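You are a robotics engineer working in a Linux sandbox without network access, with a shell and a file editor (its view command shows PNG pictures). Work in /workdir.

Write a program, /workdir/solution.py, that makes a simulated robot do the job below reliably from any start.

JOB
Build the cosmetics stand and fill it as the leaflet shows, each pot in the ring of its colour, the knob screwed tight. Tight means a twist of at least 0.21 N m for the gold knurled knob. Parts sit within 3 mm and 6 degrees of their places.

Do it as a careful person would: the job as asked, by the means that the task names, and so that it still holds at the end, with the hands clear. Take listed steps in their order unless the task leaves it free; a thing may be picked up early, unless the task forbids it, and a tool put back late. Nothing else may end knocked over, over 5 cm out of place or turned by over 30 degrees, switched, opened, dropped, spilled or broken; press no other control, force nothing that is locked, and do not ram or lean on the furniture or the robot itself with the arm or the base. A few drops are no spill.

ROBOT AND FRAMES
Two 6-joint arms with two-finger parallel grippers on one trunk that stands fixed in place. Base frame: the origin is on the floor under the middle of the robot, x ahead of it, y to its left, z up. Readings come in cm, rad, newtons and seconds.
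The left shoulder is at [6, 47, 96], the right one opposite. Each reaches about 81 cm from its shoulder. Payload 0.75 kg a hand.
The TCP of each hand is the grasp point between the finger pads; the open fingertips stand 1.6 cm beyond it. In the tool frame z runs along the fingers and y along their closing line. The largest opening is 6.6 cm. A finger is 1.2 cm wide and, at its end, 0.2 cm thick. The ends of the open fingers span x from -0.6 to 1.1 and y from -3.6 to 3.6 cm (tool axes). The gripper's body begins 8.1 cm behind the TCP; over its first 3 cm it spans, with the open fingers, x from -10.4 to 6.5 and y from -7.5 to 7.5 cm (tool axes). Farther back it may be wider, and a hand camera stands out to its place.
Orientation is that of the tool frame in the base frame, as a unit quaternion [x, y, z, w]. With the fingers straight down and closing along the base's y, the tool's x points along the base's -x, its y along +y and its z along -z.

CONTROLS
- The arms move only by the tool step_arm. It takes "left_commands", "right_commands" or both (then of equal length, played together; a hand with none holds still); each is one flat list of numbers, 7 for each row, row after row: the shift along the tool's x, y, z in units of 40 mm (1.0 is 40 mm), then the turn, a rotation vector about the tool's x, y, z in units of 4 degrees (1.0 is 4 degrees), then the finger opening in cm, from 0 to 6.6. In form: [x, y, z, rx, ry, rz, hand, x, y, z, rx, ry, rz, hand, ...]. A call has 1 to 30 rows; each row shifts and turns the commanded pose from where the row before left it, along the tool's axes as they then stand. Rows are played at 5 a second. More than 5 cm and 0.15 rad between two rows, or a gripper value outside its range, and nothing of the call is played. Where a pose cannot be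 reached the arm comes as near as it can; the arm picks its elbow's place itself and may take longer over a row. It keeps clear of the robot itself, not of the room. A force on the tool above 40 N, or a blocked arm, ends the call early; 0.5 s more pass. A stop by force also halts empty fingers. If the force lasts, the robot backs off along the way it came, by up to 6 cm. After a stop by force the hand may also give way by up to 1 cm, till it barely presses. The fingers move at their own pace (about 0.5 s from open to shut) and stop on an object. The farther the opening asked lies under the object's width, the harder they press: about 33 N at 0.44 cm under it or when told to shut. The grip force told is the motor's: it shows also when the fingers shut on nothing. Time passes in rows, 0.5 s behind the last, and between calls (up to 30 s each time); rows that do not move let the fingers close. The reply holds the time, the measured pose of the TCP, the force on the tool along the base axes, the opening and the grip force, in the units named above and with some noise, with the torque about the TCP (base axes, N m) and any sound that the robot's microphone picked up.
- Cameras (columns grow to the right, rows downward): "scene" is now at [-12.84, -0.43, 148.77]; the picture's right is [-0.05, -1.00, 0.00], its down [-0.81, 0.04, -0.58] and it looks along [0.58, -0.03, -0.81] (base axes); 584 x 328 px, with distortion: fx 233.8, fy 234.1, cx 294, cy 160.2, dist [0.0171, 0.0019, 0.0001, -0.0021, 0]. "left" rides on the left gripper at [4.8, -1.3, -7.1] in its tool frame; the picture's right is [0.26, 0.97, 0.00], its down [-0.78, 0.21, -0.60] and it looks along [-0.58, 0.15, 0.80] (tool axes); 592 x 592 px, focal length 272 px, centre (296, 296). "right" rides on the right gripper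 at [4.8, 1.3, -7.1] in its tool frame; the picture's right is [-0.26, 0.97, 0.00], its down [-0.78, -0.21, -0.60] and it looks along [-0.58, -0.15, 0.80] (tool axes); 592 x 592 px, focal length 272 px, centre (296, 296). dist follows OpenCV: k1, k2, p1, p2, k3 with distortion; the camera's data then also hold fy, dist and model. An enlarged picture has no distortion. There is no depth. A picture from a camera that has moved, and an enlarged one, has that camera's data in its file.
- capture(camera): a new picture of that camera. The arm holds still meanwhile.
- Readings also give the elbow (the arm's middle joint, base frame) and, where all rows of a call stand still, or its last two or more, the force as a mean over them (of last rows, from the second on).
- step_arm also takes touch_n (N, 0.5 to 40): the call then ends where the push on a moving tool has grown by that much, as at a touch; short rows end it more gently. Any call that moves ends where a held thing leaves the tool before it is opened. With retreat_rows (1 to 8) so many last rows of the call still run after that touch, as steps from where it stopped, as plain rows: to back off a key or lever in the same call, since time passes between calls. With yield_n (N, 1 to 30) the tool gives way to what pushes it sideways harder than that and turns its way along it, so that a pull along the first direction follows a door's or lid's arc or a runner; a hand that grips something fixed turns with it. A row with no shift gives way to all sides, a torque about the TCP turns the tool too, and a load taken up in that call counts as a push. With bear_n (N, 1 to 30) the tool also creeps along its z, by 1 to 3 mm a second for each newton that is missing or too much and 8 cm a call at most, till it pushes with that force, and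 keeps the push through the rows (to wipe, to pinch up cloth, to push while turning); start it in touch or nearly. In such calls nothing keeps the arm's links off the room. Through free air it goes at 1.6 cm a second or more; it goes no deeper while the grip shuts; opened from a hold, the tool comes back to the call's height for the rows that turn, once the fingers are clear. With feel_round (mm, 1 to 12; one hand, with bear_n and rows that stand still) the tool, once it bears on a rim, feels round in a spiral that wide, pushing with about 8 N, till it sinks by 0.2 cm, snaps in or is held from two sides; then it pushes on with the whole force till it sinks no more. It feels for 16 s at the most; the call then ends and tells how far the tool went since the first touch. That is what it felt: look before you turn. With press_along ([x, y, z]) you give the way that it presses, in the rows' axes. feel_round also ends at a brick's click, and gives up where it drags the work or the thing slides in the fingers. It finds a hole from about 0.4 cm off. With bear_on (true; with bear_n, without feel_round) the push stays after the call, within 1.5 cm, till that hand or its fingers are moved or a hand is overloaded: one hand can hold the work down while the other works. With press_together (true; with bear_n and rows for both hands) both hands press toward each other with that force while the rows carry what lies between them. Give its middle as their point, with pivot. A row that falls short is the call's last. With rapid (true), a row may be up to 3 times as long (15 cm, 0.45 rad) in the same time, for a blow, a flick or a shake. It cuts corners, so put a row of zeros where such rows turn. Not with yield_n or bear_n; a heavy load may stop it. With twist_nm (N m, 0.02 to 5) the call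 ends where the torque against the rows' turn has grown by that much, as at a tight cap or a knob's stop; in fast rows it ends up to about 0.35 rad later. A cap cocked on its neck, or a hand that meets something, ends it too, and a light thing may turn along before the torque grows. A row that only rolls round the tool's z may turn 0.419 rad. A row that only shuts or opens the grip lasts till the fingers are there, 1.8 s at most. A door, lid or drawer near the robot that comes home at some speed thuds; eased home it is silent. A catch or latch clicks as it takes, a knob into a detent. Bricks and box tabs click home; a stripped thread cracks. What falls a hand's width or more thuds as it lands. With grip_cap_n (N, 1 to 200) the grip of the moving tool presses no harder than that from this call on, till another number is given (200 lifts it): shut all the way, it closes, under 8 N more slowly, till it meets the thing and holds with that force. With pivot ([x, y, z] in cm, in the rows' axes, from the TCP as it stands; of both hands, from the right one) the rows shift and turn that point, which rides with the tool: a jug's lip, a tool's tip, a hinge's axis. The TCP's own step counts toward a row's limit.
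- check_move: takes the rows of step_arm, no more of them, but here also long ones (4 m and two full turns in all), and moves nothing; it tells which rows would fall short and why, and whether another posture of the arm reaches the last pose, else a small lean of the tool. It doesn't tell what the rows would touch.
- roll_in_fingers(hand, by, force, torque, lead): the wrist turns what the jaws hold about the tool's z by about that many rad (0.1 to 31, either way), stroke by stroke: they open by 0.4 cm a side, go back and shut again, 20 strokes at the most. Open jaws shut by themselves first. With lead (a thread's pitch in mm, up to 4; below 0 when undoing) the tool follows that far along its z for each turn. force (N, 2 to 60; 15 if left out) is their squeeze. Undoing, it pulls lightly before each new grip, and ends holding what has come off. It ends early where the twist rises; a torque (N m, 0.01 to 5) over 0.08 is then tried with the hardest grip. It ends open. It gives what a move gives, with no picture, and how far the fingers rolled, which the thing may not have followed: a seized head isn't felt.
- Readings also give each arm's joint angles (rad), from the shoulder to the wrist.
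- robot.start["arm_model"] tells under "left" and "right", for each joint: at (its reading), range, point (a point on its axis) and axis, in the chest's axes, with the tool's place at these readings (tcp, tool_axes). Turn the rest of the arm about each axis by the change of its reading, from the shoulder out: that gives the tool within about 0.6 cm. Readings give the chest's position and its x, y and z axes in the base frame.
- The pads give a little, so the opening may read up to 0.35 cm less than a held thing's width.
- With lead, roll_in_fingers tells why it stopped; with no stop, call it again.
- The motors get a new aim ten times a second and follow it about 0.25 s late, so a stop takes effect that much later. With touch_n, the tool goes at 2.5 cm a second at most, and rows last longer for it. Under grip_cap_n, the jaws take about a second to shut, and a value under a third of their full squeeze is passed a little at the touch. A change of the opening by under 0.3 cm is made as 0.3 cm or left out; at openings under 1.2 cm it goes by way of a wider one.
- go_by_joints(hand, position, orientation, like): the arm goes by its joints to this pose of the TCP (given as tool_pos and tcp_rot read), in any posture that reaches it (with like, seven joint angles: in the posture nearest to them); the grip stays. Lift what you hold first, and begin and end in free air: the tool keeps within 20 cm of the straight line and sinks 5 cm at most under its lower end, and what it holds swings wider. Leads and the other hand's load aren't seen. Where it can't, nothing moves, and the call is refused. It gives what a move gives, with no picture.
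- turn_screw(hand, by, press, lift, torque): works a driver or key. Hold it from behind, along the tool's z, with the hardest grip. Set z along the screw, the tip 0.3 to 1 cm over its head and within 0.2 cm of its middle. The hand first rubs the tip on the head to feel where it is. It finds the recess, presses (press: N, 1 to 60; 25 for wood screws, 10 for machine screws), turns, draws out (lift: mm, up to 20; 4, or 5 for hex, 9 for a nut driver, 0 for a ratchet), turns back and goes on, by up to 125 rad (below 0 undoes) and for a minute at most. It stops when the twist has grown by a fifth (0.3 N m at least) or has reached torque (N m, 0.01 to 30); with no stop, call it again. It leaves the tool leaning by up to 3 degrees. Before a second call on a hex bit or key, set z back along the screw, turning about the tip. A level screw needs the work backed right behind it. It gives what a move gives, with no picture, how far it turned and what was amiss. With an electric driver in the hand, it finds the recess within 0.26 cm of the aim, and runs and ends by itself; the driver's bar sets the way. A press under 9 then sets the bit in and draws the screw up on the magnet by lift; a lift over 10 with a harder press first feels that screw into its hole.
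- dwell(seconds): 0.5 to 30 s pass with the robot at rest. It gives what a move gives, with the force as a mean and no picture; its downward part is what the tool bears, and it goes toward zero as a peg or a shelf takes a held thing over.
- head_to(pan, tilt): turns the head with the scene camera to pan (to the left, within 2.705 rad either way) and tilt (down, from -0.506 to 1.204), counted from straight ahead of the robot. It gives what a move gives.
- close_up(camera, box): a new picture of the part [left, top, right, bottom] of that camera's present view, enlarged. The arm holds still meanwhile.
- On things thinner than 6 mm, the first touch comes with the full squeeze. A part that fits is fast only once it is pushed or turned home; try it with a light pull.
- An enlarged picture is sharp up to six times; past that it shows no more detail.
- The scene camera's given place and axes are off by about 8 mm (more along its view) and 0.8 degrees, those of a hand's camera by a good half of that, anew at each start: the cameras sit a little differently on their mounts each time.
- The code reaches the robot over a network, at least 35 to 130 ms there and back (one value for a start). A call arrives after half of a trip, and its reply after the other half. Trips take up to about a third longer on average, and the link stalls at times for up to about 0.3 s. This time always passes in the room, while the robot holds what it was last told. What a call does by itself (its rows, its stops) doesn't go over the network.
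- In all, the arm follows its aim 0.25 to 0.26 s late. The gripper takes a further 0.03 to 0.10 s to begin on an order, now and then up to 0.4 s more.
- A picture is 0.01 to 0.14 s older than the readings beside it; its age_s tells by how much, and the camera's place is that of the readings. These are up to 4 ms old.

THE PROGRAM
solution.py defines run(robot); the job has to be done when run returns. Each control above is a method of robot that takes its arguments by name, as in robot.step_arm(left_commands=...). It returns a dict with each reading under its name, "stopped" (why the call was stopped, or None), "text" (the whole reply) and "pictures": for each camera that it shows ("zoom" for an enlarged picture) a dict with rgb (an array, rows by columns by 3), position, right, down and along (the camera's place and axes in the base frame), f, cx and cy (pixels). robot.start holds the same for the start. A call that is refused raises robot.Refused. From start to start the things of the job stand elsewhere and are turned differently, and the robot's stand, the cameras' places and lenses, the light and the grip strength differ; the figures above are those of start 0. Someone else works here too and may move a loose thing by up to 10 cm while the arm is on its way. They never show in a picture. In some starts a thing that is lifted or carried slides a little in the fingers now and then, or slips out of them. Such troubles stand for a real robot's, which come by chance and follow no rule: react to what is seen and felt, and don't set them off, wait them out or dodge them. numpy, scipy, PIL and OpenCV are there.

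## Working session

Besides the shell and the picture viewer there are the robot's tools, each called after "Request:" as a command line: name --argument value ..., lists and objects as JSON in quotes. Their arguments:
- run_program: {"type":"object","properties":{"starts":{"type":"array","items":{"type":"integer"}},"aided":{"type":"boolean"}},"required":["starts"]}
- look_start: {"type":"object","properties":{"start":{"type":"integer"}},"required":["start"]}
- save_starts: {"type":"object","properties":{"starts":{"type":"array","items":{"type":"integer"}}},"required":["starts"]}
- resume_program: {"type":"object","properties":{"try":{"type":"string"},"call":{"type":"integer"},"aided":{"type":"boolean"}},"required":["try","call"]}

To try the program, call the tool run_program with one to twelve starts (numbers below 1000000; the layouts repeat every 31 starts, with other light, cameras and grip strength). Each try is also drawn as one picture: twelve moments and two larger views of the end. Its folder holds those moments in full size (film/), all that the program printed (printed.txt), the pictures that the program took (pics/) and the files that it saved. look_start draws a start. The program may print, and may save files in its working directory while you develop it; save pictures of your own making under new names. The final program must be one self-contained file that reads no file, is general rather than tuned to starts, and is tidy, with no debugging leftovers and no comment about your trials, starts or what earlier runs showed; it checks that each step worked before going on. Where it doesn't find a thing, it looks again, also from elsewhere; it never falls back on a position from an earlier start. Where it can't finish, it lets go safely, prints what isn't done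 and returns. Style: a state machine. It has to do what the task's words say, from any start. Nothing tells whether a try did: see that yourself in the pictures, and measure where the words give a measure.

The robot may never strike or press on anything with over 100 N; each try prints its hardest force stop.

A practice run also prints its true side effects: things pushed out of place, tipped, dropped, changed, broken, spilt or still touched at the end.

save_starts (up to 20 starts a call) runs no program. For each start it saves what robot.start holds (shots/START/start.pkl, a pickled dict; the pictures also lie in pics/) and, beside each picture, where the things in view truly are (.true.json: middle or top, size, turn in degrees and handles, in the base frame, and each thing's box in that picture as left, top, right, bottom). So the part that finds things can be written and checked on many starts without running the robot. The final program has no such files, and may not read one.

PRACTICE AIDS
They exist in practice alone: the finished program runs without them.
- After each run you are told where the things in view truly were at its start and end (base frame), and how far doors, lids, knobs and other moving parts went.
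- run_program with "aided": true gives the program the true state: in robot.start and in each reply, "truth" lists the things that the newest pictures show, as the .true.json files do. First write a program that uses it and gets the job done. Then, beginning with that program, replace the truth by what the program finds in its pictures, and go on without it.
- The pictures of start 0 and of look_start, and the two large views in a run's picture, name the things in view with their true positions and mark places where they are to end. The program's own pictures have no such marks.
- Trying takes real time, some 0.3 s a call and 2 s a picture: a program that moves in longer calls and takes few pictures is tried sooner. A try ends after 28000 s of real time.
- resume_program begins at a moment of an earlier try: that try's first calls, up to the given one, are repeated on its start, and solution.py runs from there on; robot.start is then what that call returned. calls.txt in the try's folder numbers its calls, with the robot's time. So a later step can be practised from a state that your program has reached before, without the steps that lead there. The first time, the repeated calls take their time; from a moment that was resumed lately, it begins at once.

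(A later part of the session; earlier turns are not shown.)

Request:
resume_program --try "017_start0" --call 310

```text
start 0: the program ran to its end; ended at 444 s after 4 calls; force stops 0; side effects: none; picture: runs/018_start0/film.png
truly, at the start (base frame, cm): cream stand foot middle [53.0, 0.8, 85.3], turned -90.0 degrees; grooved cream column middle [33.5, -10.9, 77.5], turned -56.0 degrees; small green pot middle [42.1, -43.9, 76.1], turned -174.0 degrees; pink divider middle [60.0, -14.2, 78.0], turned 0.0 degrees; red lipstick middle [34.4, -23.0, 77.6], turned -51.0 degrees; small blue pot middle [39.8, -32.1, 77.1], turned -166.0 degrees; pink divider middle [60.0, -18.2, 78.0], turned 0.0 degrees; red lipstick middle [53.4, -21.6, 78.6], turned 158.0 degrees; small yellow pot middle [37.0, 1.3, 77.1], turned 24.0 degrees; pink divider middle [60.0, -22.2, 78.0], turned 0.0 degrees; red lipstick middle [62.3, -41.4, 77.6], turned 100.0 degrees; small purple pot middle [50.0, -28.5, 77.1], turned -101.0 degrees; pink divider middle [60.0, -26.2, 78.0], turned 0.0 degrees; red lipstick middle [42.0, -21.3, 78.6], turned -35.0 degrees; cream lipstick tray middle [64.0, 33.4, 76.3], turned 35.0 degrees; gold spacer middle [53.3, -11.7, 78.3], turned -80.0 degrees
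truly, at the end (base frame, cm): cream stand foot middle [45.0, -1.0, 85.3], turned -176.0 degrees; grooved cream column middle [44.9, -1.1, 79.5], turned 2.0 degrees; small green pot middle [41.1, -5.3, 78.1], turned 88.0 degrees; pink divider middle [60.0, -14.2, 78.0], turned 0.0 degrees; red lipstick middle [34.4, -23.0, 77.6], turned -51.0 degrees; small blue pot middle [49.2, -4.8, 78.1], turned 48.0 degrees; pink divider middle [60.0, -18.2, 78.0], turned 0.0 degrees; red lipstick middle [53.4, -21.6, 78.6], turned 158.0 degrees; small yellow pot middle [48.8, 3.2, 78.1], turned -48.0 degrees; pink divider middle [60.0, -22.2, 78.0], turned 0.0 degrees; red lipstick middle [62.3, -41.4, 77.6], turned 100.0 degrees; small purple pot middle [40.7, 2.8, 78.1], turned 173.0 degrees; pink divider middle [39.6, -1.3, 79.0], turned 3.0 degrees; red lipstick middle [42.0, -21.3, 78.6], turned -35.0 degrees; cream lipstick tray middle [64.0, 33.4, 76.3], turned 35.0 degrees; gold spacer middle [53.3, -11.7, 78.3], turned -80.0 degrees
release: the divider is not in its place
```

```bash
cd /workdir && wc -l src/*.py && cat src/i_job.py
```

```text
  112 src/a_geom.py
  130 src/b_shape.py
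  258 src/c_parts.py
  241 src/d_vision.py
  275 src/e_arm.py
  280 src/f_world.py
   58 src/g_cal.py
  321 src/h_plan.py
  435 src/i_job.py
 2110 total


# ------------------------------------------------------------------ the job

class State(Enum):
    STOW = auto()
    LOCATE = auto()
    CALIBRATE = auto()
    SURVEY = auto()
    SEARCH = auto()
    CHOOSE = auto()
    HAUL = auto()
    PICK = auto()
    CARRY = auto()
    INSERT = auto()
    REPLAN = auto()
    SET_DOWN = auto()
    RELEASE = auto()
    SCREW = auto()
    RECOVER = auto()
    FINISH = auto()


class Job:
    """The state machine: each state is the method of its name, and returns the next state."""

    SEEN = 0.45
    SEARCH_ORDER = [TRAY, DISH, DIVIDER, *POTS, LIPSTICK, COLUMN, SPACER, WASHER, KNOB]

    def __init__(self, robot):
        self.robot, self.world = robot, World()
        self.arms = [Arm(robot, side, robot.start["chest position"]) for side in ("left", "right")]
        self.head = None
        self.move = None          # the move that is under way
        self.hold = None          # the pose of its thing in the tool's frame, while it is held
        self.way_out = None       # a tool pose straight toward which the working arm gets clear
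        self.troubles = 0

    def run(self, state=State.STOW):
        while state:
            try:
                state = getattr(self, state.name.lower())()
            except Trouble as trouble:
                print(f"{state.name.lower()}: {trouble}")
                state = State.RECOVER

    @property
    def planner(self):
        return Planner(self.world, self.arms)

    @property
    def arm(self):
        return self.move.pick.arm

    @property
    def thing(self):
        return self.move.thing

    @property
    def held(self):
        """The pose of the thing in the hand."""
        return self.arm.pose @ self.hold

    def go(self, arm, posture):
        """Takes an arm, with what it holds, on a free way to a posture."""
        if self.hold is not None and arm is self.arm:
            route = self.planner.route(arm, arm.joints, posture, arm.width, self.thing, self.hold)
        else:
            route = self.planner.route(arm, arm.joints, posture, max(arm.opening, arm.width))
        if not route:
            raise Trouble(f"there is no free way for the {arm.side} arm")
        arm.travel(route)

    def park(self, keep=None):
        for arm in self.arms:
            if arm is not keep and np.abs(arm.joints - arm.park).max() > 0.15:
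                self.go(arm, arm.park)

    # ---- getting to know the place

    def stow(self):
        for arm in self.arms:
            arm.stow()
            arm.find_mount()
        self.head = Head(self.robot)
        return State.LOCATE

    def overview(self):
        corners = np.array(list(product((19, 80), (-56, 60), (74, 82))))
        return self.head.look(corners, 3, 2)

    def locate(self):
        world, view = self.world, self.overview()
        world.mat = find_mat(view)
        if world.mat is None:
            raise Trouble("the mat is not to be seen")
        foot = Finder(world, view).find(world.foot, self.SEEN)
        if foot is None:
            raise Trouble("the stand's foot is not to be seen")
        world.foot.pose = pose(rot_z(yaw_of(foot)), (*foot[:2, 3], MAT))
        fit = Fitter([view], world.stand(), middle=UP * 2).find(world.foot.pose, spread(1.5, 1.0, 1.0, 2), 5)
        self.head.correction = world.foot.pose @ inverse(fit.pose)
        view.pose = self.head.correction @ view.pose
        guess = pose(rot_z(yaw_of(world.mat)), (*apply(self.head.correction, world.mat[:3, 3])[:2], MAT))
        world.mat = Fitter([view], [(World.MAT_SHAPE, np.eye(4))]).find(guess, spread(1, 0, 0, 2)).pose
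        world.rings = Finder(world, view).ring_colours()
        return State.CALIBRATE

    def calibrate(self):
        world = self.world
        for arm in self.arms:
            calibration, solids = Calibration(arm, world.foot.pose), world.solids()

            def is_free(q):
                balls = arm.bulk(q, Arm.OPEN)
                return (balls[:-6, 2] - balls[:-6, 3]).min() > 100 and world.clearance(balls + (0, 0, 0, 2), solids) > 2.5

            postures = calibration.viewpoints(is_free, 11)
            wanted, spare = postures[:7], postures[7:]
            while wanted:
                q = wanted.pop(np.argmin([np.abs(p - arm.joints).max() for p in wanted]))
                direct = all(is_free(p) for p in np.linspace(arm.joints, q, 9)[1:-1])
                arm.travel([q] if direct else [arm.park, q])
                whole, screens = arm.look(), [arm.screen()]
                doubt = spread(2, 1.5, 3.5) if len(calibration.sightings) < 3 else spread(1, 1, 2)
                fit = Fitter([whole], world.stand(), screens, UP * 2).find(world.foot.pose, doubt, 5)
                near = arm.look(apply(fit.pose, FOOT.outline[FOOT.outline[:, 2] < 11]), 0.5)
                fit = Fitter([whole, near], world.stand(), screens, UP * 2).refine(fit.pose, fit.pose, spread(1, 1, 3))
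                if fit.match > 0.55:
                    calibration.add(near, fit.pose)
                if not wanted and spare and calibration.agreeing() < 6:
                    wanted.append(spare.pop(0))
            arm.travel([arm.park])
            if calibration.agreeing() < 4:
                raise Trouble(f"the {arm.side} hand's views of the foot do not agree")
        return State.SURVEY

    def survey(self):
        """Checks in a picture of the table that all is where it was, and looks for what is not."""
        world = self.world
        self.park()
        finder = Finder(world, self.overview())
        for thing in world.loose:
            if thing.pose is not None and not self.holds(thing):
                thing.pose = finder.confirm(thing, self.SEEN)
        self.find_missing(finder)
        if not world.due():
            return State.FINISH
        return State.CHOOSE if any(t.pose is not None for t in world.due()) else State.SEARCH

    def holds(self, thing):
        return self.hold is not None and thing is self.thing

    def find_missing(self, finder):
        for thing in sorted(self.world.loose, key=lambda t: self.SEARCH_ORDER.index(t.kind)):
            if thing.pose is None:
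                thing.pose = finder.find(thing, self.SEEN)

    def search(self):
        raise Trouble(f"the {self.world.due()[0].kind.name} is not to be seen")

    # ---- one move

    def choose(self):
        things = [t for t in self.world.due() if t.pose is not None]
        self.move = self.planner.next_move(things)
        if not self.move:
            raise Trouble(f"there is no way to move the {things[0].kind.name}")
        self.park(self.arm)
        return State.HAUL if self.thing is self.world.foot else State.PICK

    def sight_stand(self, arm, views, doubt):
        """Puts the stand's pose right by what a hand's camera shows."""
        world = self.world
        others = [arm.screen(), (World.FIXTURES, world.mat)]
        others += [(t.kind.shape, t.pose) for t in world.loose if t.pose is not None]
        fit = Fitter(views, world.stand(), others, UP * 2).find(world.foot.pose, doubt)
        if fit.count > 60:
            if fit.match < self.SEEN:
                raise Trouble("the stand is not where it was")
            world.foot.pose = fit.pose
        return fit

    def sight(self, arm, views, thing, doubt):
        """A part's pose, near the known one, by what a hand's camera shows."""
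        others = self.world.screens([thing]) + [arm.screen()]
        return Fitter(views, [(thing.kind.shape, np.eye(4))], others, thing.kind.middle).find(thing.pose, doubt)

    def approach(self, visit):
        arm = visit.arm
        arm.opening = visit.opening
        self.go(arm, arm.posture(visit.near))
        self.way_out = visit.near

    def grasp(self, visit):
        """Takes the open hand from its way in to the part, and shuts it there."""
        arm, tool, way = visit.arm, visit.tool, -unit(visit.back)
        arm.settle(np.eye(4), shift(*way * -3.5) @ tool, (0.2, 0.12, 0.3), way, rounds=4)
        for short in (0.5, 0.0):
            arm.glide((tool - arm.pose)[:3, 3] - way * short, step=1.0)
        if apart(arm.pose, tool)[0] > 0.45:
            raise Trouble(f"the hand does not get round the {self.thing.kind.name}")
        self.hold = inverse(arm.pose) @ visit.place
        self.hold[1, 3] = inverse(visit.grip.tool)[1, 3]
        arm.grip(0.0, grip_cap_n=self.thing.kind.squeeze)
        self.check_grip()

    def check_grip(self):
        if not -min(0.45, self.move.pick.grip.width - 0.15) < self.arm.width - self.move.pick.grip.width < 0.3:
            raise Trouble(f"the {self.thing.kind.name} is not well in the hand")

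    def let_go(self, visit):
        arm = visit.arm
        arm.grip(visit.opening)
        self.hold, self.way_out = None, shift(*visit.back) @ arm.pose
        arm.glide(UP * Arm.SLACK * 0.7, visit.back)
        self.way_out = None

    def haul(self):
        """Lifts the stand a little by its post, and sets it down elsewhere."""
        move, arm, foot = self.move, self.arm, self.world.foot
        known = inverse(foot.pose) @ move.pick.place
        self.approach(move.pick)
        self.sight_stand(arm, [arm.look()], spread(0.5, 0.1, 0.3, 2))
        move.pick.place = foot.pose @ known
        self.grasp(move.pick)
        low = arm.pose[2, 3]
        for _ in range(6):
            if arm.pose[2, 3] < low + 0.6:
                arm.glide(UP * (low + 1.2 - arm.pose[2, 3]), step=0.5)
        self.check_grip()
        arm.steer(shift(z=arm.pose[2, 3] - low) @ move.put.place @ inverse(self.hold), step=1.2)
        self.bring_down(low)
        guess = self.held @ inverse(known)
        foot.pose = pose(rot_z(yaw_of(guess)), (*guess[:2, 3], MAT))
        self.let_go(move.put)
        self.sight_stand(arm, [arm.look()], spread(1.0, 0.1, 0.3, 8))
        return State.SURVEY

    def bring_down(self, height):
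        """Lowers the hand to a height, or till its load stands."""
        arm = self.arm
        arm.glide(-UP * (0.5 * Arm.SLACK + max(arm.pose[2, 3] - height - 0.5, 0)), step=0.5)
        for _ in range(8):
            before = arm.pose[2, 3]
            if before < height + 0.1:
                return
            arm.glide(-UP * 0.4, step=0.3)
            if before - arm.pose[2, 3] < 0.15 and before < height + 0.8:
                return

    def pick(self):
        visit, arm, thing = self.move.pick, self.arm, self.thing
        known, lying = inverse(thing.pose) @ visit.place, lean_of(thing.pose) > 1
        self.approach(visit)
        view = arm.look(apply(thing.pose, thing.kind.outline), 2.0)
        fit = self.sight(arm, [view], thing, spread(0.6, 0.4, 2, 5 if thing.kind.folds or lying else 0))
        if fit.match < self.SEEN:
            thing.pose = None
            raise Trouble(f"the {thing.kind.name} is not where it was")
        distance, angle = apart(thing.pose, fit.pose)
        thing.pose = fit.pose
        if distance > 1.2 or angle > 9 * DEG:
            self.way_out = None
            return State.CHOOSE
        visit.place = thing.pose @ known
        self.grasp(visit)
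        self.way_out = shift(z=visit.rise) @ arm.pose
        arm.glide(UP * (visit.rise + Arm.SLACK), step=1.0)
        self.way_out = None
        self.check_grip()
        return State.CARRY

    def carry(self):
        self.go(self.arm, self.arm.posture(self.move.put.above))
        self.way_out = self.move.put.above
        self.check_grip()
        return State.INSERT if self.move.onto_stand else State.SET_DOWN

    def measure(self, doubt):
        """Finds how the part lies in the hand, and where the stand is."""
        arm, thing = self.arm, self.thing
        points = apply(self.held, thing.kind.outline)
        views = [arm.look(), arm.look(np.r_[points, points - UP * 2], 0.5)]
        thing.pose = self.held
        for wide in (doubt, 1.0):
            fit = self.sight(arm, views, thing, spread(wide, wide, 12 * wide))
            if fit.match > self.SEEN:
                break
        else:
            raise Trouble(f"the {thing.kind.name} is not to be seen in the hand")
        thing.pose, self.hold = fit.pose, inverse(arm.pose) @ fit.pose
        if self.move.onto_stand:
            self.sight_stand(arm, views, spread(doubt, 0.1, 0.2, 4 * doubt))
            for host in self.world.parts:
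                if (host.kind, thing.kind) in ((COLUMN, DIVIDER), (TRAY, LIPSTICK)):
                    self.sight_seat(arm, views, host, host.seat, spread(0.05, 0, 0, 1))

    def sight_seat(self, arm, views, thing, seat, doubt):
        """Puts a part on the stand, as near to a seat as the views show it."""
        foot = self.world.foot.pose
        thing.seat, thing.pose = None, foot @ seat
        fit = self.sight(arm, views, thing, doubt)
        found = inverse(foot) @ fit.pose if fit.match > self.SEEN else seat
        thing.seat = pose(rot_z(yaw_of(found)), (*found[:2, 3], seat[2, 3]))
        return fit

    def seat(self):
        """The seat that the held part is to take, in the foot's frame."""
        wanted = inverse(self.world.foot.pose) @ self.move.put.place
        return min(self.world.seats(self.thing.kind), key=lambda seat: apart(seat, wanted)[0])

    def goal(self):
        """The pose that the held part is to take."""
        place = self.world.foot.pose @ self.seat() if self.move.onto_stand else self.move.put.place
        return self.thing.kind.turned_like(place, self.held)

    def height(self):
        """How far the held part is over its goal."""
        return (self.held - self.goal())[2, 3]

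    def lead(self, x):
        """A frame in the part at x along its seat, and its goal, which leaves that end of the part some room."""
        goal = self.goal()
        frame = inverse(goal) @ self.world.foot.pose @ self.seat() @ shift(x) if x else np.eye(4)
        return frame, goal @ frame @ shift(-0.1 * np.sign(x))

    def aside(self, x):
        """The level shift that brings the held part's point at x over its goal."""
        frame, goal = self.lead(x)
        return (goal - self.held @ frame)[:3, 3] * (1, 1, 0)

    def lower(self, height, step, x=0.0):
        """Takes the held part down to a height over its goal, and tells whether it gets there."""
        while self.height() > height + 0.1:
            before = self.height()
            down = min(before - height + 0.05, 3.0)
            self.arm.glide(self.aside(x) * 0.7 * (down > 1.5) - UP * down, step=step)
            if before - self.height() < 0.6 * down - 0.1:
                return self.height() < height + 0.2
        return True

    def line_up(self, x, height):
        """Holds the part squarely over its goal, by its point at x."""
        kind = self.thing.kind
        for _ in range(4):
            frame, goal = self.lead(x)
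            self.arm.settle(self.hold @ frame, shift(z=height) @ goal, kind.play)
            self.measure(0.1)
            frame, goal = self.lead(x)
            miss = inverse(shift(z=height) @ goal) @ self.held @ frame
            if norm(miss[:3, 3] / kind.play) < 1.4 and lean_of(miss) < 1.5 * DEG:
                return

    def enter(self, x, top, free):
        """Brings the held part into a guide that begins this high over its seat; free is whether it is in none yet."""
        kind, inside = self.thing.kind, max(top - 0.6, self.thing.kind.drop)
        for _ in range(5):
            if free:
                self.line_up(x, top + 0.7)
            elif not self.lower(top + 0.4, 1.0, x):
                break
            if self.lower(inside, 0.3, x):
                self.measure(0.15)
                if self.height() < inside + 0.25 and apart(self.held, self.goal())[1] < 4 * DEG:
                    return
            self.arm.glide(UP * (top + 1.2 - self.height() + Arm.SLACK), step=0.7)
            self.measure(0.3)
            if not free:
                self.arm.glide(self.aside(x) * 1.5 - UP * Arm.SLACK)
        raise Trouble(f"the {kind.name} does not go in")

    def insert(self):
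        kind = self.thing.kind
        self.measure(0.3)
        distance, angle = apart(self.hold, inverse(self.move.put.grip.tool))
        if distance > 0.6 or angle > 5 * DEG:
            return State.REPLAN
        if kind is KNOB:
            return State.SCREW
        for number, (x, mouth) in enumerate(kind.mouths):
            self.enter(x, mouth - kind.level, number == 0)
        if not (self.lower(kind.drop + 0.5, 1.0, x) and self.lower(kind.drop, 0.3, x)):
            raise Trouble(f"the {kind.name} sticks on its way down")
        return State.RELEASE

    def replan(self):
        """Finds a goal for the part as it lies in the hand: its seat, or else a place on the mat."""
        move, self.way_out = self.move, None
        self.thing.pose = self.held
        grip = Grip(inverse(self.hold), move.pick.grip.width, 0.0)
        self.move = self.planner.from_hand(move, grip, self.thing.failures[move.pick.grip] < 2) or move
        if self.move is move:
            raise Trouble(f"there is no place for the {self.thing.kind.name}")
        return State.CARRY

    def set_down(self):
        self.measure(0.3)
        self.arm.settle(self.hold, shift(z=1.0) @ self.goal(), (0.5, 0.5, 0.4), rounds=3)
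        self.lower(-0.05, 0.4)
        return State.RELEASE

    def release(self):
        """Lets the part go, and looks whether it stays where it should."""
        arm, thing, onto_stand = self.arm, self.thing, self.move.onto_stand
        seat, thing.pose = onto_stand and self.seat(), self.goal()
        self.let_go(self.move.put)
        views = [arm.look(), arm.look(apply(thing.pose, thing.kind.outline), 1.0)]
        if onto_stand:
            self.sight_stand(arm, views, spread(0.3, 0.1, 0.2, 1.5))
        yaw = 4 * bool(thing.kind.folds)
        loose = self.sight(arm, views, thing, spread(0.3, 0.3, 3, yaw))
        if onto_stand:
            fit = self.sight_seat(arm, views, thing, seat, spread(0.15, 0.04, 0.5, yaw))
            distance, angle = apart(seat, thing.seat)
            if fit.match > max(self.SEEN, loose.match - 0.1) and distance < 0.27 and angle < 5 * DEG:
                return State.SURVEY
        thing.seat, thing.pose = None, loose.pose if loose.match > self.SEEN else None
        if onto_stand or thing.pose is None:
            raise Trouble(f"the {thing.kind.name} is not in its place")
        return State.SURVEY

    def screw(self):
        return State.FINISH

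    def recover(self):
        return None

    def finish(self):
        self.park()
        return None


def run(robot):
    Job(robot).run()
```

```bash
cd /workdir && cat runs/018_start0/trace.txt | cut -c1-260 | tail -40; cat dev/hooks.py; cat dev/opt.py
```

```text
resumed /workdir/runs/017_start0/snap/0310_RELEASE.pk time 440.3
RELEASE c310 t440 real389 
   grip 2.0 -> 1.98 0.1 tool moved [-0.07, -0.01, -0.16]
   glide c312 [-3.69, -0.28, 6.64] got [-3.72, -0.4, 5.24] F [5.0, 13.0, -6.0] w 1.98 
   fit001 foot m0.75 n3270 moved [-0.01, -0.03, 0.01] [0.1, -0.0, 0.0] doubt mm [0.08, 0.04, 0.06]
   fit002 divider m0.95 n240 moved [0.38, -0.06, -0.25] [0.1, -0.6, -0.6] doubt mm [1.84, 0.22, 1.58]
   fit003 divider m0.84 n238 moved [0.06, -0.01, -0.01] [-0.1, -0.0, -0.5] doubt mm [0.81, 0.12, 0.37]
  TROUBLE the divider is not in its place
RECOVER c314 t444 real395 
END c314 t444 real395


# ---- dev hooks: tracing, snapshots, resume
import pickle, os, time, sys
_T0=time.time()
class Proxy:
    def __init__(s,robot,n=0): s.r=robot; s.n=n; s.start=robot.start; s.Refused=robot.Refused; s.last=dict(robot.start); s.last.setdefault('time',-1)
    def __getattr__(s,k):
        def f(**a):
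            s.n+=1; r=getattr(s.r,k)(**a); s.last=r if 'time' in r else s.last; return r
        return f
_KINDS=[FOOT]+[k for st in LEAFLET for k in st]
def _key(o):
    for i,k in enumerate(_KINDS):
        if o is k: return ('kind',i)
        if o is k.shape: return ('shape',i)
        if type(o) is Grip:
            for j,g in enumerate(k.grips):
                if o is g: return ('grip',i,j)
class _P(pickle.Pickler):
    def persistent_id(s,o):
        if type(o) is Proxy: return ('robot',)
        if type(o) in (Kind,Shape,Grip): return _key(o)
        if isinstance(o,type) and o.__module__==Job.__module__: return ('cls',o.__name__)
class _U(pickle.Unpickler):
    def persistent_load(s,p):
        if p[0]=='robot': return s.robot
        if p[0]=='cls': return globals()[p[1]]
        k=_KINDS[p[1]]
        return k if p[0]=='kind' else k.shape if p[0]=='shape' else k.grips[min(p[2],len(k.grips)-1)]
_log=open('trace.txt','w') if os.getcwd().startswith('/workdir/runs') else None
def T(*a):
    if _log: print(*a,file=_log,flush=True)
def _r(x,n=2): return np.round(np.asarray(x,float),n).tolist()
def _desc(m):
    t=round(180-lean_of(m.pick.grip.tool)/DEG)
    if m.thing.kind is FOOT: return 'HAUL %s%d to (%.0f,%.0f) %+.0f'%(m.pick.arm.side[0],t,*m.put.place[:2,3],wrap(yaw_of(m.put.place)-yaw_of(m.pick.place))/DEG)
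    return '%s%s %s%d cost %.1f from %s lean %d'%('' if m.onto_stand else 'ASIDE ',m.thing.kind.name,m.pick.arm.side[0],t,m.cost,_r(m.pick.place[:3,3],1),lean_of(m.pick.place)/DEG)
_n=[0]
def _wrap_fit(name):
    orig=getattr(Job,name)
    def f(self,arm,views,*a,**k):
        th=a[0] if name=='sight' else self.world.foot; before=th.pose
        bodies=[(th.kind.shape,np.eye(4))] if name=='sight' else self.world.stand()
        others=(self.world.screens([th]) if name=='sight' else [(t.kind.shape,t.pose) for t in self.world.loose if t.pose is not None])+[arm.screen()]
        fit=None
        try:
            fit=orig(self,arm,views,*a,**k); return fit
        finally:
            _n[0]+=1; P=fit.pose if fit else before; st=step_between(before,P,apply(before,th.kind.middle))
            T('   fit%03d'%_n[0],th.kind.name,'m%.2f n%d'%(fit.match,fit.count) if fit else 'FAILED','moved',_r(st[:3]),_r(st[3:]/DEG,1),'doubt mm',_r(fit.doubt[:3]*10) if fit else '')
            os.makedirs('fits',exist_ok=True)
            with open('fits/%03d.pk'%_n[0],'wb') as o:
                _P(o).dump(dict(views=[(cv2.imencode('.png',v.rgb)[1],v.f,v.centre,v.pose,arm.pose) for v in views],name=th.kind.name,bodies=bodies,others=others[:-1] and [(s,p) for s,p in others if _key(s)],width=arm.width,side=arm.side,before=before,pose=P,match=fit and fit.match))
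    setattr(Job,name,f)
_wrap_fit('sight'); _wrap_fit('sight_stand')
_settle=Arm.settle
def settle(self,frame,target,play,*a,**k):
    n=self.robot.n; r=_settle(self,frame,target,play,*a,**k); m=inverse(target)@self.pose@frame
    T('   settle',r,'rounds',self.robot.n-n,'miss',_r(m[:3,3]),_r(vector_of(m[:3,:3])/DEG,1)); return r
Arm.settle=settle
_job=[None]
_glide=Arm.glide
def glide(self,*m,**k):
    a=self.pose; _glide(self,*m,**k); j=_job[0]; ex=''
    if j.hold is not None and j.move.onto_stand:
        d=inverse(j.goal())@j.held; ex='rel goal %s %s'%(_r(d[:3,3]),_r(vector_of(d[:3,:3])/DEG,1))
    T('   glide c%d'%self.robot.n,_r(sum(m)),'got',_r((self.pose-a)[:3,3]),'F',_r(self.robot.last[self.side+'_wrist_force'],0),'w',self.width,ex)
Arm.glide=glide
_grip=Arm.grip
def grip(self,o,**k):
    a=self.pose; _grip(self,o,**k); T('   grip',o,'->',self.width,self.robot.last[self.side+'_grip_force'],'tool moved',_r((self.pose-a)[:3,3]))
Arm.grip=grip
def _wrap_state(st):
    name=st.name.lower(); orig=getattr(Job,name)
    def f(self):
        if self._depth: return orig(self)
        os.makedirs('snap',exist_ok=True)
        with open('snap/%04d_%s.pk'%(self.robot.n,st.name),'wb') as o:
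            hw=self.head and self.head.whole
            if hw: hw._gaps=None; hw.tone=hw.slope=hw.facing=None
            _P(o).dump(dict(vars(self)))
        T('%s c%d t%.0f real%.0f'%(st.name,self.robot.n,self.robot.last['time'],time.time()-_T0),_desc(self.move) if name in('pick','haul') else '')
        if OPT.get('stop') and OPT['stop'](self,st): return None
        self._depth=1
        try: return orig(self)
        except Trouble as e:
            T('  TROUBLE',e); raise
        finally: self._depth=0
    setattr(Job,name,f)
Job._depth=0
for _s in State: _wrap_state(_s)
OPT={}
if os.path.exists('/workdir/dev/opt.py'): exec(open('/workdir/dev/opt.py').read())
def run(robot):
    px=Proxy(robot)
    if robot.start.get('time',9)>0.5:
        f=OPT['resume']; px.n=int(os.path.basename(f)[:4]); u=_U(open(f,'rb')); u.robot=px; d=u.load()
        job=Job.__new__(Job); vars(job).update(OPT.get('defaults',{})); vars(job).update(d); job._depth=0; _job[0]=job
        for t in job.world.parts+[job.world.foot]: vars(t).setdefault('failures',Counter())
        T('resumed',f,'time',px.last['time'])
        for a in job.arms: a.take_readings(robot.start) if a.side+'_tool_pos' in robot.start else None
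        job.run(State[OPT.get('state') or os.path.basename(f)[5:-3]])
    else:
        job=_job[0]=Job(px); job.run()
    T('END c%d t%.0f real%.0f'%(px.n,px.last['time'],time.time()-_T0))
OPT=dict(resume='/workdir/runs/017_start0/snap/0310_RELEASE.pk')
```

```bash
cd /workdir && cat src/a_geom.py src/b_shape.py src/c_parts.py
```

```text
from collections import Counter
from copy import copy
from dataclasses import dataclass, field
from enum import Enum, auto
from functools import cache, cached_property
from itertools import chain, permutations, product

import cv2
import numpy as np
from scipy.optimize import least_squares
from scipy.spatial.transform import Rotation

# ------------------------------------------------------------------ frames
# Lengths are in cm, angles in rad; a pose is a 4 x 4 matrix.

UP = np.array([0.0, 0.0, 1.0])
DEG = np.pi / 180


def pose(rot=None, pos=None):
    m = np.eye(4)
    if rot is not None:
        m[:3, :3] = rot
    if pos is not None:
        m[:3, 3] = pos
    return m


def shift(x=0.0, y=0.0, z=0.0):
    return pose(pos=(x, y, z))


def inverse(m):
    return pose(m[:3, :3].T, -m[:3, :3].T @ m[:3, 3])


def apply(m, points):
    return np.asarray(points, float) @ m[:3, :3].T + m[:3, 3]


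def rot_y(a):
    c, s = np.cos(a), np.sin(a)
    return np.array([[c, 0, s], [0, 1, 0], [-s, 0, c]])


def rot_z(a):
    c, s = np.cos(a), np.sin(a)
    return np.array([[c, -s, 0], [s, c, 0], [0, 0, 1]])


def spin(a):
    return pose(rot_z(a))


def rot_of(vector):
    return cv2.Rodrigues(np.asarray(vector, float))[0]


def vector_of(rot):
    return Rotation.from_matrix(rot).as_rotvec()


def norm(v):
    return float(np.linalg.norm(v))


def unit(v):
    return np.asarray(v, float) / (norm(v) + 1e-12)


def wrap(a, period=2 * np.pi):
    return (a + period / 2) % period - period / 2


def bearing(v):
    return float(np.arctan2(v[1], v[0]))


def yaw_of(m):
    return float(np.arctan2(m[1, 0] - m[0, 1], m[0, 0] + m[1, 1]))


def lean_of(m):
    return float(np.arccos(np.clip(m[2, 2], -1, 1)))


def turn_onto(a, b):
    """The least rotation that takes direction a to direction b."""
    axis = np.cross(a, b)
    return rot_of(unit(axis) * np.arctan2(norm(axis), np.dot(a, b)))


def nudged(m, step, about):
    """Pose m shifted by step[:3] and turned by step[3:] about a point, all in the outer frame."""
    rot = rot_of(step[3:])
    return pose(rot, about + step[:3] - rot @ about) @ m


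def step_between(a, b, about):
    """The step for which nudged(a, step, about) is b."""
    d = b @ inverse(a)
    return np.r_[apply(d, about) - about, vector_of(d[:3, :3])]


def blend(a, b, share):
    return nudged(a, step_between(a, b, a[:3, 3]) * share, a[:3, 3])


def apart(a, b):
    """The distance and the angle between two poses."""
    step = step_between(a, b, a[:3, 3])
    return norm(step[:3]), norm(step[3:])


# ------------------------------------------------------------------ shapes

class Shape:
    """A rigid thing: solids (tubes, boxes, balls) that take up room, and edges that show in pictures."""

    PITCH = 0.06
    SKIN = 0.02

    def __init__(self, balls=()):
        self.tubes, self.boxes, self.balls = np.zeros((0, 6)), np.zeros((0, 2, 3)), np.reshape(balls, (-1, 4))
        self.marks, self.walls, self.paints = np.zeros((0, 6)), [], []

    def line(self, a, b):
        a, b = np.array(a, float), np.array(b, float)
        n = int(norm(b - a) / self.PITCH + 1.37)
        t = (np.arange(n)[:, None] + 0.5) / n
        self.marks = np.r_[self.marks, np.c_[a + (b - a) * t, np.tile(unit(b - a), (n, 1))]]

    def loop(self, corners):
        for a, b in zip(corners, np.roll(corners, 1, axis=0)):
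            self.line(a, b)

    def square(self, half, z):
        self.loop([(half, half, z), (-half, half, z), (-half, -half, z), (half, -half, z)])

    def circle(self, r, z, at=(0, 0)):
        n = int(2 * np.pi * r / self.PITCH + 1.37)
        a = np.arange(n) * 2 * np.pi / n
        c, s = np.cos(a), np.sin(a)
        self.marks = np.r_[self.marks, np.c_[at[0] + r * c, at[1] + r * s, np.full(n, z), -s, c, np.zeros(n)]]

    def tube(self, inner, outer, low, high, at=(0, 0), outline=True):
        self.tubes = np.r_[self.tubes, [(*at, inner, outer, low, high)]]
        if outline:
            self.walls.append((*at, outer, low, high))

    def box(self, a, b, quarter=0, edges="top side bottom"):
        ends = np.array([a, b]) @ rot_z(quarter * np.pi / 2).T
        lo, hi = ends.min(0), ends.max(0)
        self.boxes = np.r_[self.boxes, [(lo, hi)]]
        ring = np.array([(lo[0], lo[1], 0), (hi[0], lo[1], 0), (hi[0], hi[1], 0), (lo[0], hi[1], 0)])
        bottom, top = ring + lo[2] * UP, ring + hi[2] * UP
        if "top" in edges:
            self.loop(top)
        if "bottom" in edges:
            self.loop(bottom)
        if "side" in edges:
            for p, q in zip(bottom, top):
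                self.line(p, q)

    def paint(self, colour, start, end):
        """Notes the colour of a round surface that runs from one (radius, height) to another."""
        share, a = (np.arange(60) + 0.5) / 60, np.arange(60) * 2.39996
        r, z = (np.array(start) + share[:, None] * np.subtract(end, start)).T
        self.paints.append((colour, np.c_[r * np.cos(a), r * np.sin(a), z]))

    @cached_property
    def bounds(self):
        """The lowest and the highest corner of a box round all solids."""
        x, y, _, r, low, high = self.tubes.T
        ends = np.r_[np.c_[x - r, y - r, low], np.c_[x + r, y + r, high], self.boxes.reshape(-1, 3),
                     self.balls[:, :3] - self.balls[:, 3:], self.balls[:, :3] + self.balls[:, 3:]]
        return np.array([ends.min(0), ends.max(0)])

    def distance(self, points, within=np.inf):
        """Each point's distance from the solids; beyond `within` it may be told too small."""
        out = box_distance(points, self.bounds[None])[:, 0]
        near = out < within
        if near.any():
            p = points[near]
            x, y, inner, outer, low, high = self.tubes.T
            r = np.hypot(p[:, :1] - x, p[:, 1:2] - y)
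            side = np.maximum(np.where(inner > 0, inner - r, -np.inf), r - outer)
            end = np.maximum(low - p[:, 2:], p[:, 2:] - high)
            tubes = np.hypot(side.clip(0), end.clip(0)) + np.maximum(side, end).clip(max=0)
            balls = np.linalg.norm(p[:, None] - self.balls[:, :3], axis=2) - self.balls[:, 3]
            out[near] = np.c_[tubes, box_distance(p, self.boxes), balls].min(1)
        return out

    def edges(self, eye):
        """Points and tangents of all edges, with the outlines of round walls as seen from eye."""
        out = [self.marks]
        for x, y, r, low, high in self.walls:
            n = int((high - low) / self.PITCH + 1.37)
            z = low + (high - low) * (np.arange(n) + 0.5) / n
            to_eye = eye[:2] - (x, y)
            half = np.arccos(min(r / (norm(to_eye) + 1e-9), 1.0))
            for a in bearing(to_eye) + np.array([half, -half]):
                rows = np.tile([x + r * np.cos(a), y + r * np.sin(a), 0, 0, 0, 1.0], (n, 1))
                rows[:, 2] = z
                out.append(rows)
        return np.concatenate(out)

    def hides(self, points, eye, skin=SKIN):
        """Which points this shape hides from eye; a skin below 0 makes its solids larger."""
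        ray = eye - points
        ray[np.abs(ray) < 1e-9] = 1e-9
        hidden = crosses(points, ray, self.bounds[None], min(skin, 0))
        if not hidden.any():
            return hidden
        p, ray = points[hidden], ray[hidden]
        x, y, inner, outer, low, high = self.tubes.T
        ta, tb = (low + skin - p[:, 2:]) / ray[:, 2:], (high - skin - p[:, 2:]) / ray[:, 2:]
        px, py, a = p[:, :1] - x, p[:, 1:2] - y, ray[:, :1] ** 2 + ray[:, 1:2] ** 2
        mid = -(px * ray[:, :1] + py * ray[:, 1:2]) / a
        miss = px ** 2 + py ** 2 - mid ** 2 * a
        wide = np.sqrt(np.maximum((outer - skin) ** 2 - miss, 0) / a)
        bore = np.sqrt(np.maximum(np.where(inner > 0, inner + skin, 0) ** 2 - miss, 0) / a)
        enter = np.maximum(np.minimum(ta, tb), mid - wide).clip(0)
        leave = np.minimum(np.maximum(ta, tb), mid + wide).clip(max=1)
        by_tubes = ((enter < leave) & ((enter < mid - bore) | (leave > mid + bore))).any(1)
        to_balls = self.balls[:, :3] - p[:, None]
        along = ((to_balls * ray[:, None]).sum(2) / (ray ** 2).sum(1, keepdims=True)).clip(0, 1)
        by_balls = (np.linalg.norm(to_balls - along[..., None] * ray[:, None], axis=2) < self.balls[:, 3] - skin).any(1)
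        hidden[hidden] = by_tubes | by_balls | crosses(p, ray, self.boxes, skin)
        return hidden


def box_distance(points, boxes):
    out = np.maximum(boxes[:, 0] - points[:, None], points[:, None] - boxes[:, 1])
    return np.linalg.norm(out.clip(0), axis=2) + out.max(2, initial=-np.inf).clip(max=0)


def crosses(points, rays, boxes, skin):
    """Which of the stretches from points along rays pass through any of the boxes."""
    ta = (boxes[:, 0] + skin - points[:, None]) / rays[:, None]
    tb = (boxes[:, 1] - skin - points[:, None]) / rays[:, None]
    return (np.minimum(ta, tb).max(2, initial=0) < np.maximum(ta, tb).min(2, initial=1)).any(1)


# ------------------------------------------------------------------ the parts
# A part's frame stands at the middle of its base, with z up its axis.

TABLE, MAT = 74.0, 75.0
MAT_HALF = np.array([15.45, 38.95])
RACKS = np.array([(8.6, y, 0) for y in (-15.0, -19.0, -23.0, -27.0)])
RAILS = np.array([-2.2, 16.0, 0.7])
RING_CIRCLE, SOCKET_CIRCLE = 5.7, 4.9
PLATE, SQUARE_TOP, POST_TOP = 0.99, 10.19, 20.6
DIVIDER_MIDDLE = 5.24
FINGERTIP = 1.6


def diagonal(k, radius):
    return rot_z((k + 0.5) * np.pi / 2)[:2, 0] * radius


def add_pan(s, inner, outer, plate, rim, bore=0.0):
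    s.tube(bore, outer, 0, plate, outline=False)
    s.tube(inner, outer, 0, rim)
    for r, z in ((outer, rim), (inner, rim), (inner, plate), (outer, 0)):
        s.circle(r, z)


def add_ring(s, inner, outer, low, high, at=(0, 0), chamfer=0.1):
    s.tube(inner, outer, low, high - chamfer, at)
    s.tube(inner + chamfer, outer, low, high, at, outline=False)
    for r, z in ((outer, high), (outer, low), (inner, low), (inner + chamfer, high), (inner, high - chamfer)):
        s.circle(r, z, at)


def add_square_hub(s, low, high):
    s.box((-1.3, -1.3, low), (1.3, 1.3, high))
    s.square(0.655, high)


def foot_shape():
    s = Shape()
    add_pan(s, 9.19, 9.5, PLATE, 2.08)
    for k in range(4):
        add_ring(s, 2.064, 2.4, PLATE, 1.59, diagonal(k, RING_CIRCLE))
        for side in (1, -1):
            s.box((8.33, side * 0.272, PLATE), (9.1, side * 0.524, 1.99), k, "top side")
    s.box((-0.478, -0.478, PLATE), (0.478, 0.478, SQUARE_TOP))
    s.tube(0, 0.426, SQUARE_TOP, 18.59)
    s.tube(0, 0.395, 18.59, POST_TOP - 0.1)
    s.circle(0.426, 18.59)
    s.circle(0.3, POST_TOP)
    s.paint("white", (2.0, PLATE), (9.0, PLATE))
    return s


def column_shape():
    s = Shape()
    add_square_hub(s, 0, 7.0)
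    for k in range(4):
        for side in (1, -1):
            s.box((1.3, side * 0.244, 0), (1.99, side * 0.549, 7.0), k)
    s.paint("white", (0.85, 7.0), (1.2, 7.0))
    return s


def pot_shape(colour):
    s = Shape()
    s.tube(0, 2.0, 0, 4.08)
    s.tube(0, 1.85, 0, 4.2, outline=False)
    for r, z in ((2.0, 0.05), (2.0, 1.0), (2.0, 2.32), (2.0, 2.87), (1.85, 4.2)):
        s.circle(r, z)
    s.paint(colour, (0.5, 4.2), (1.8, 4.2))
    s.paint(colour, (2.0, 2.5), (2.0, 4.0))
    return s


def divider_shape():
    s = Shape()
    s.box((-3.8, -0.2, 0), (3.8, 0.2, 6.0))
    s.paints.append(("pink", np.array(list(product(np.linspace(-3.3, 3.3, 7), (-0.2, 0.2), (3.5, 4.5, 5.5, 6.0))))))
    return s


def tray_shape():
    s = Shape()
    add_pan(s, 6.93, 7.2, 0.45, 0.95, 0.6)
    for k in range(4):
        add_ring(s, 1.06, 1.32, 0.45, 2.05, diagonal(k, SOCKET_CIRCLE))
    add_square_hub(s, 0.45, 2.6)
    s.paint("white", (2.0, 0.45), (6.8, 0.45))
    return s


def lipstick_shape():
    s = Shape()
    s.tube(0, 1.0, 0, 7.1)
    s.tube(0, 0.89, 0, 7.2, outline=False)
    for r, z in ((1.0, 0), (1.0, 2.6), (0.89, 7.2)):
        s.circle(r, z)
    s.paint("gold", (1.0, 0.2), (1.0, 2.4))
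    s.paint("red", (1.0, 2.8), (1.0, 7.1))
    return s


def spacer_shape():
    s = Shape()
    add_ring(s, 0.47, 1.1, 0, 6.6)
    s.paint("gold", (1.1, 0.1), (1.1, 6.5))
    return s


def washer_shape():
    s = Shape()
    add_ring(s, 0.44, 1.2, 0, 0.4, chamfer=0.07)
    s.paint("white", (0.65, 0.4), (1.05, 0.4))
    return s


def dish_shape():
    s = Shape()
    add_pan(s, 4.75, 5.0, 0.45, 1.2, 0.447)
    add_ring(s, 0.447, 1.226, 0.45, 1.5)
    s.paint("pink", (1.6, 0.45), (4.6, 0.45))
    return s


def knob_shape():
    s = Shape()
    s.tube(0, 0.98, 0, 0.94)
    s.tube(0, 1.45, 0.94, 2.17)
    s.tube(0, 1.08, 2.17, 2.55, outline=False)
    for r, z in ((0.98, 0), (1.45, 0.94), (1.45, 2.17), (1.08, 2.55)):
        s.circle(r, z)
    s.paint("gold", (1.45, 1.0), (1.45, 2.1))
    s.paint("gold", (1.4, 2.2), (0.9, 2.55))
    return s


def mat_shape():
    s = Shape()
    s.box((*-MAT_HALF, TABLE - MAT), (*MAT_HALF, 0), edges="top")
    return s


def fixtures_shape():
    """The dividers' racks and the washer's rails, in the mat's frame."""
    s = Shape()
    for middle, y, _ in RACKS:
        for x in (middle - 2.65, middle + 2.65):
            for side in (1, -1):
                s.box((x - 0.55, y + side * 0.25, 0), (x + 0.55, y + side * 0.55, 1.5), edges="")
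    for side in (1, -1):
        s.box(RAILS + (side * 0.55, -1.9, -RAILS[2]), RAILS + (side * 0.85, 1.9, 0), edges="")
    return s


def block(a, b):
    s = Shape()
    s.box(a, b, edges="")
    return s


def room_shapes():
    """The table, the walls of its alcove and the room that the leaflet takes, in the mat's frame."""
    return [block((-22.5, -62, -9), (49, 62, TABLE - MAT)), block((-22.5, -75, -9), (60, -61.5, 150)),
            block((-60, 61.5, -9), (60, 75, 150)), block((21, -36, -1), (49, 24, 30))]


def platform_shape():
    """The robot's own platform, in the base frame."""
    return block((-30, -60, 70), (17.5, 60, 83))


@dataclass(eq=False)
class Grip:
    """A way to hold a part: the tool's pose in the part's frame, and the part's width there."""
    tool: np.ndarray
    width: float
    cost: float


def grips(width, height, bite, tilts, x=0.0, about=0.0, cost=0.0):
    """Grips that cross the part's axis at a height, a bite behind the fingertips; the first tilt is the best."""
    return [Grip(shift(x, 0, height) @ spin(about * DEG) @ pose(rot_y(np.pi - t * DEG)) @ shift(z=bite - FINGERTIP),
                 width, cost + 0.3 * k) for k, t in enumerate(tilts)]


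@dataclass(eq=False)
class Kind:
    name: str
    shape: Shape
    folds: int            # turns about its axis that leave it the same; 0 for a round part
    colour: str
    patch: tuple          # the height and the radius of what has that colour
    level: float          # the height of its seat on the stand
    mouths: list          # for each guide on its way down to the seat: where on its x axis it enters, and how high
    grips: list
    can_lie: bool = False
    drop: float = 0.0     # how far over its seat it is let go
    squeeze: float = 200  # the hardest grip, in N, that it is given
    play: tuple = (0.07, 0.07, 0.4)   # how near the hand has to bring it over a guide

    @property
    def radius(self):
        return float(self.shape.bounds[1, 0])

    @property
    def height(self):
        return float(self.shape.bounds[1, 2])

    @property
    def middle(self):
        return UP * min(self.height / 2, self.patch[0])

    @property
    def turns(self):
        return TURNS[::len(TURNS) // (self.folds or len(TURNS))]

    @property
    def depth(self):
        """How far it goes down from the first guide to its seat."""
        return self.mouths[0][1] - self.level

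    @cached_property
    def outline(self):
        """Some points all over it."""
        return self.shape.marks[::max(len(self.shape.marks) // 110, 1), :3]

    def turned_like(self, place, other):
        """A pose that is the same as place to this part, turned about its axis to be nearest to another."""
        turn = yaw_of(inverse(place) @ other)
        return place @ spin(turn - wrap(turn, 2 * np.pi / self.folds) if self.folds else turn)


TURNS = np.array([spin(a * DEG) for a in range(0, 360, 15)])
LYING = (55, 62, 75, 90, -90, 110, -110, 125, -125)
ROUND_POST, SQUARE_POST = (0, POST_TOP), (0, SQUARE_TOP)
FOOT = Kind("foot", foot_shape(), 4, "white", (1.0, 8.0), 0, [],
            grips(0.8, 19.2, 1.3, (30, 15, 45, 0, 58)) + grips(0.8, 20.1, 0.55, (20, 0, 35, 50), cost=2))
COLUMN = Kind("column", column_shape(), 4, "white", (7.0, 1.6), PLATE, [ROUND_POST, SQUARE_POST],
              grips(3.98, 5.5, 1.6, (57, 65, 73)) + grips(3.68, 5.5, 1.9, (57, 65, 73), about=45, cost=1.5)
              + grips(3.98, 5.5, 1.2, (30, 45) + LYING, cost=3), True)
POTS = [Kind(f"{colour} pot", pot_shape(colour), 0, colour, (3.8, 1.9), PLATE, [(0, 1.59)],
             grips(4.0, 3.2, 1.2, (30, 20, 42, 10, 52)) + grips(4.0, 2.7, 0.8, LYING, cost=2), True, squeeze=3.5)
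        for colour in ("blue", "purple", "green", "yellow")]
DIVIDER = Kind("divider", divider_shape(), 2, "pink", (6.0, 1.0), PLATE, [(-3.5, 7.99), (3.5, 2.08)],
               grips(0.4, 4.9, 1.4, (40, 50, 32, 60), x=-1.8), play=(0.07, 0.025, 0.4))
TRAY = Kind("tray", tray_shape(), 4, "white", (0.5, 6.0), 7.99, [ROUND_POST, SQUARE_POST],
            grips(2.6, 1.95, 0.9, (35, 42, 28, 50)))
LIPSTICK = Kind("lipstick", lipstick_shape(), 0, "red", (4.9, 1.6), 8.44, [(0, 10.04)],
                grips(2.0, 5.8, 1.3, (35, 25, 45, 12, 55, 65)) + grips(2.0, 5.2, 0.45, LYING, cost=2), True)
SPACER = Kind("spacer", spacer_shape(), 0, "gold", (3.3, 1.8), 10.59, [ROUND_POST],
              grips(2.2, 5.5, 1.3, (35, 45, 25, 55, 65, 75)) + grips(2.2, 5.0, 0.5, LYING, cost=2), True)
DISH = Kind("dish", dish_shape(), 0, "pink", (0.6, 4.5), 17.19, [ROUND_POST], grips(2.45, 1.4, 0.45, (28, 20, 36, 45, 52)))
WASHER = Kind("washer", washer_shape(), 0, "white", (0.4, 1.1), 18.69, [ROUND_POST],
              grips(2.4, 0.2, 0.3, (20, 10, 30)), drop=0.5)
KNOB = Kind("knob", knob_shape(), 0, "gold", (1.8, 1.4), 19.09, [ROUND_POST],
            grips(2.9, 1.6, 0.9, (0,)) + grips(2.9, 1.6, 0.7, (30, 42, 52), cost=1))
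LEAFLET = [[COLUMN], POTS, [DIVIDER] * 4, [TRAY], [LIPSTICK] * 4, [SPACER], [DISH], [WASHER], [KNOB]]
```

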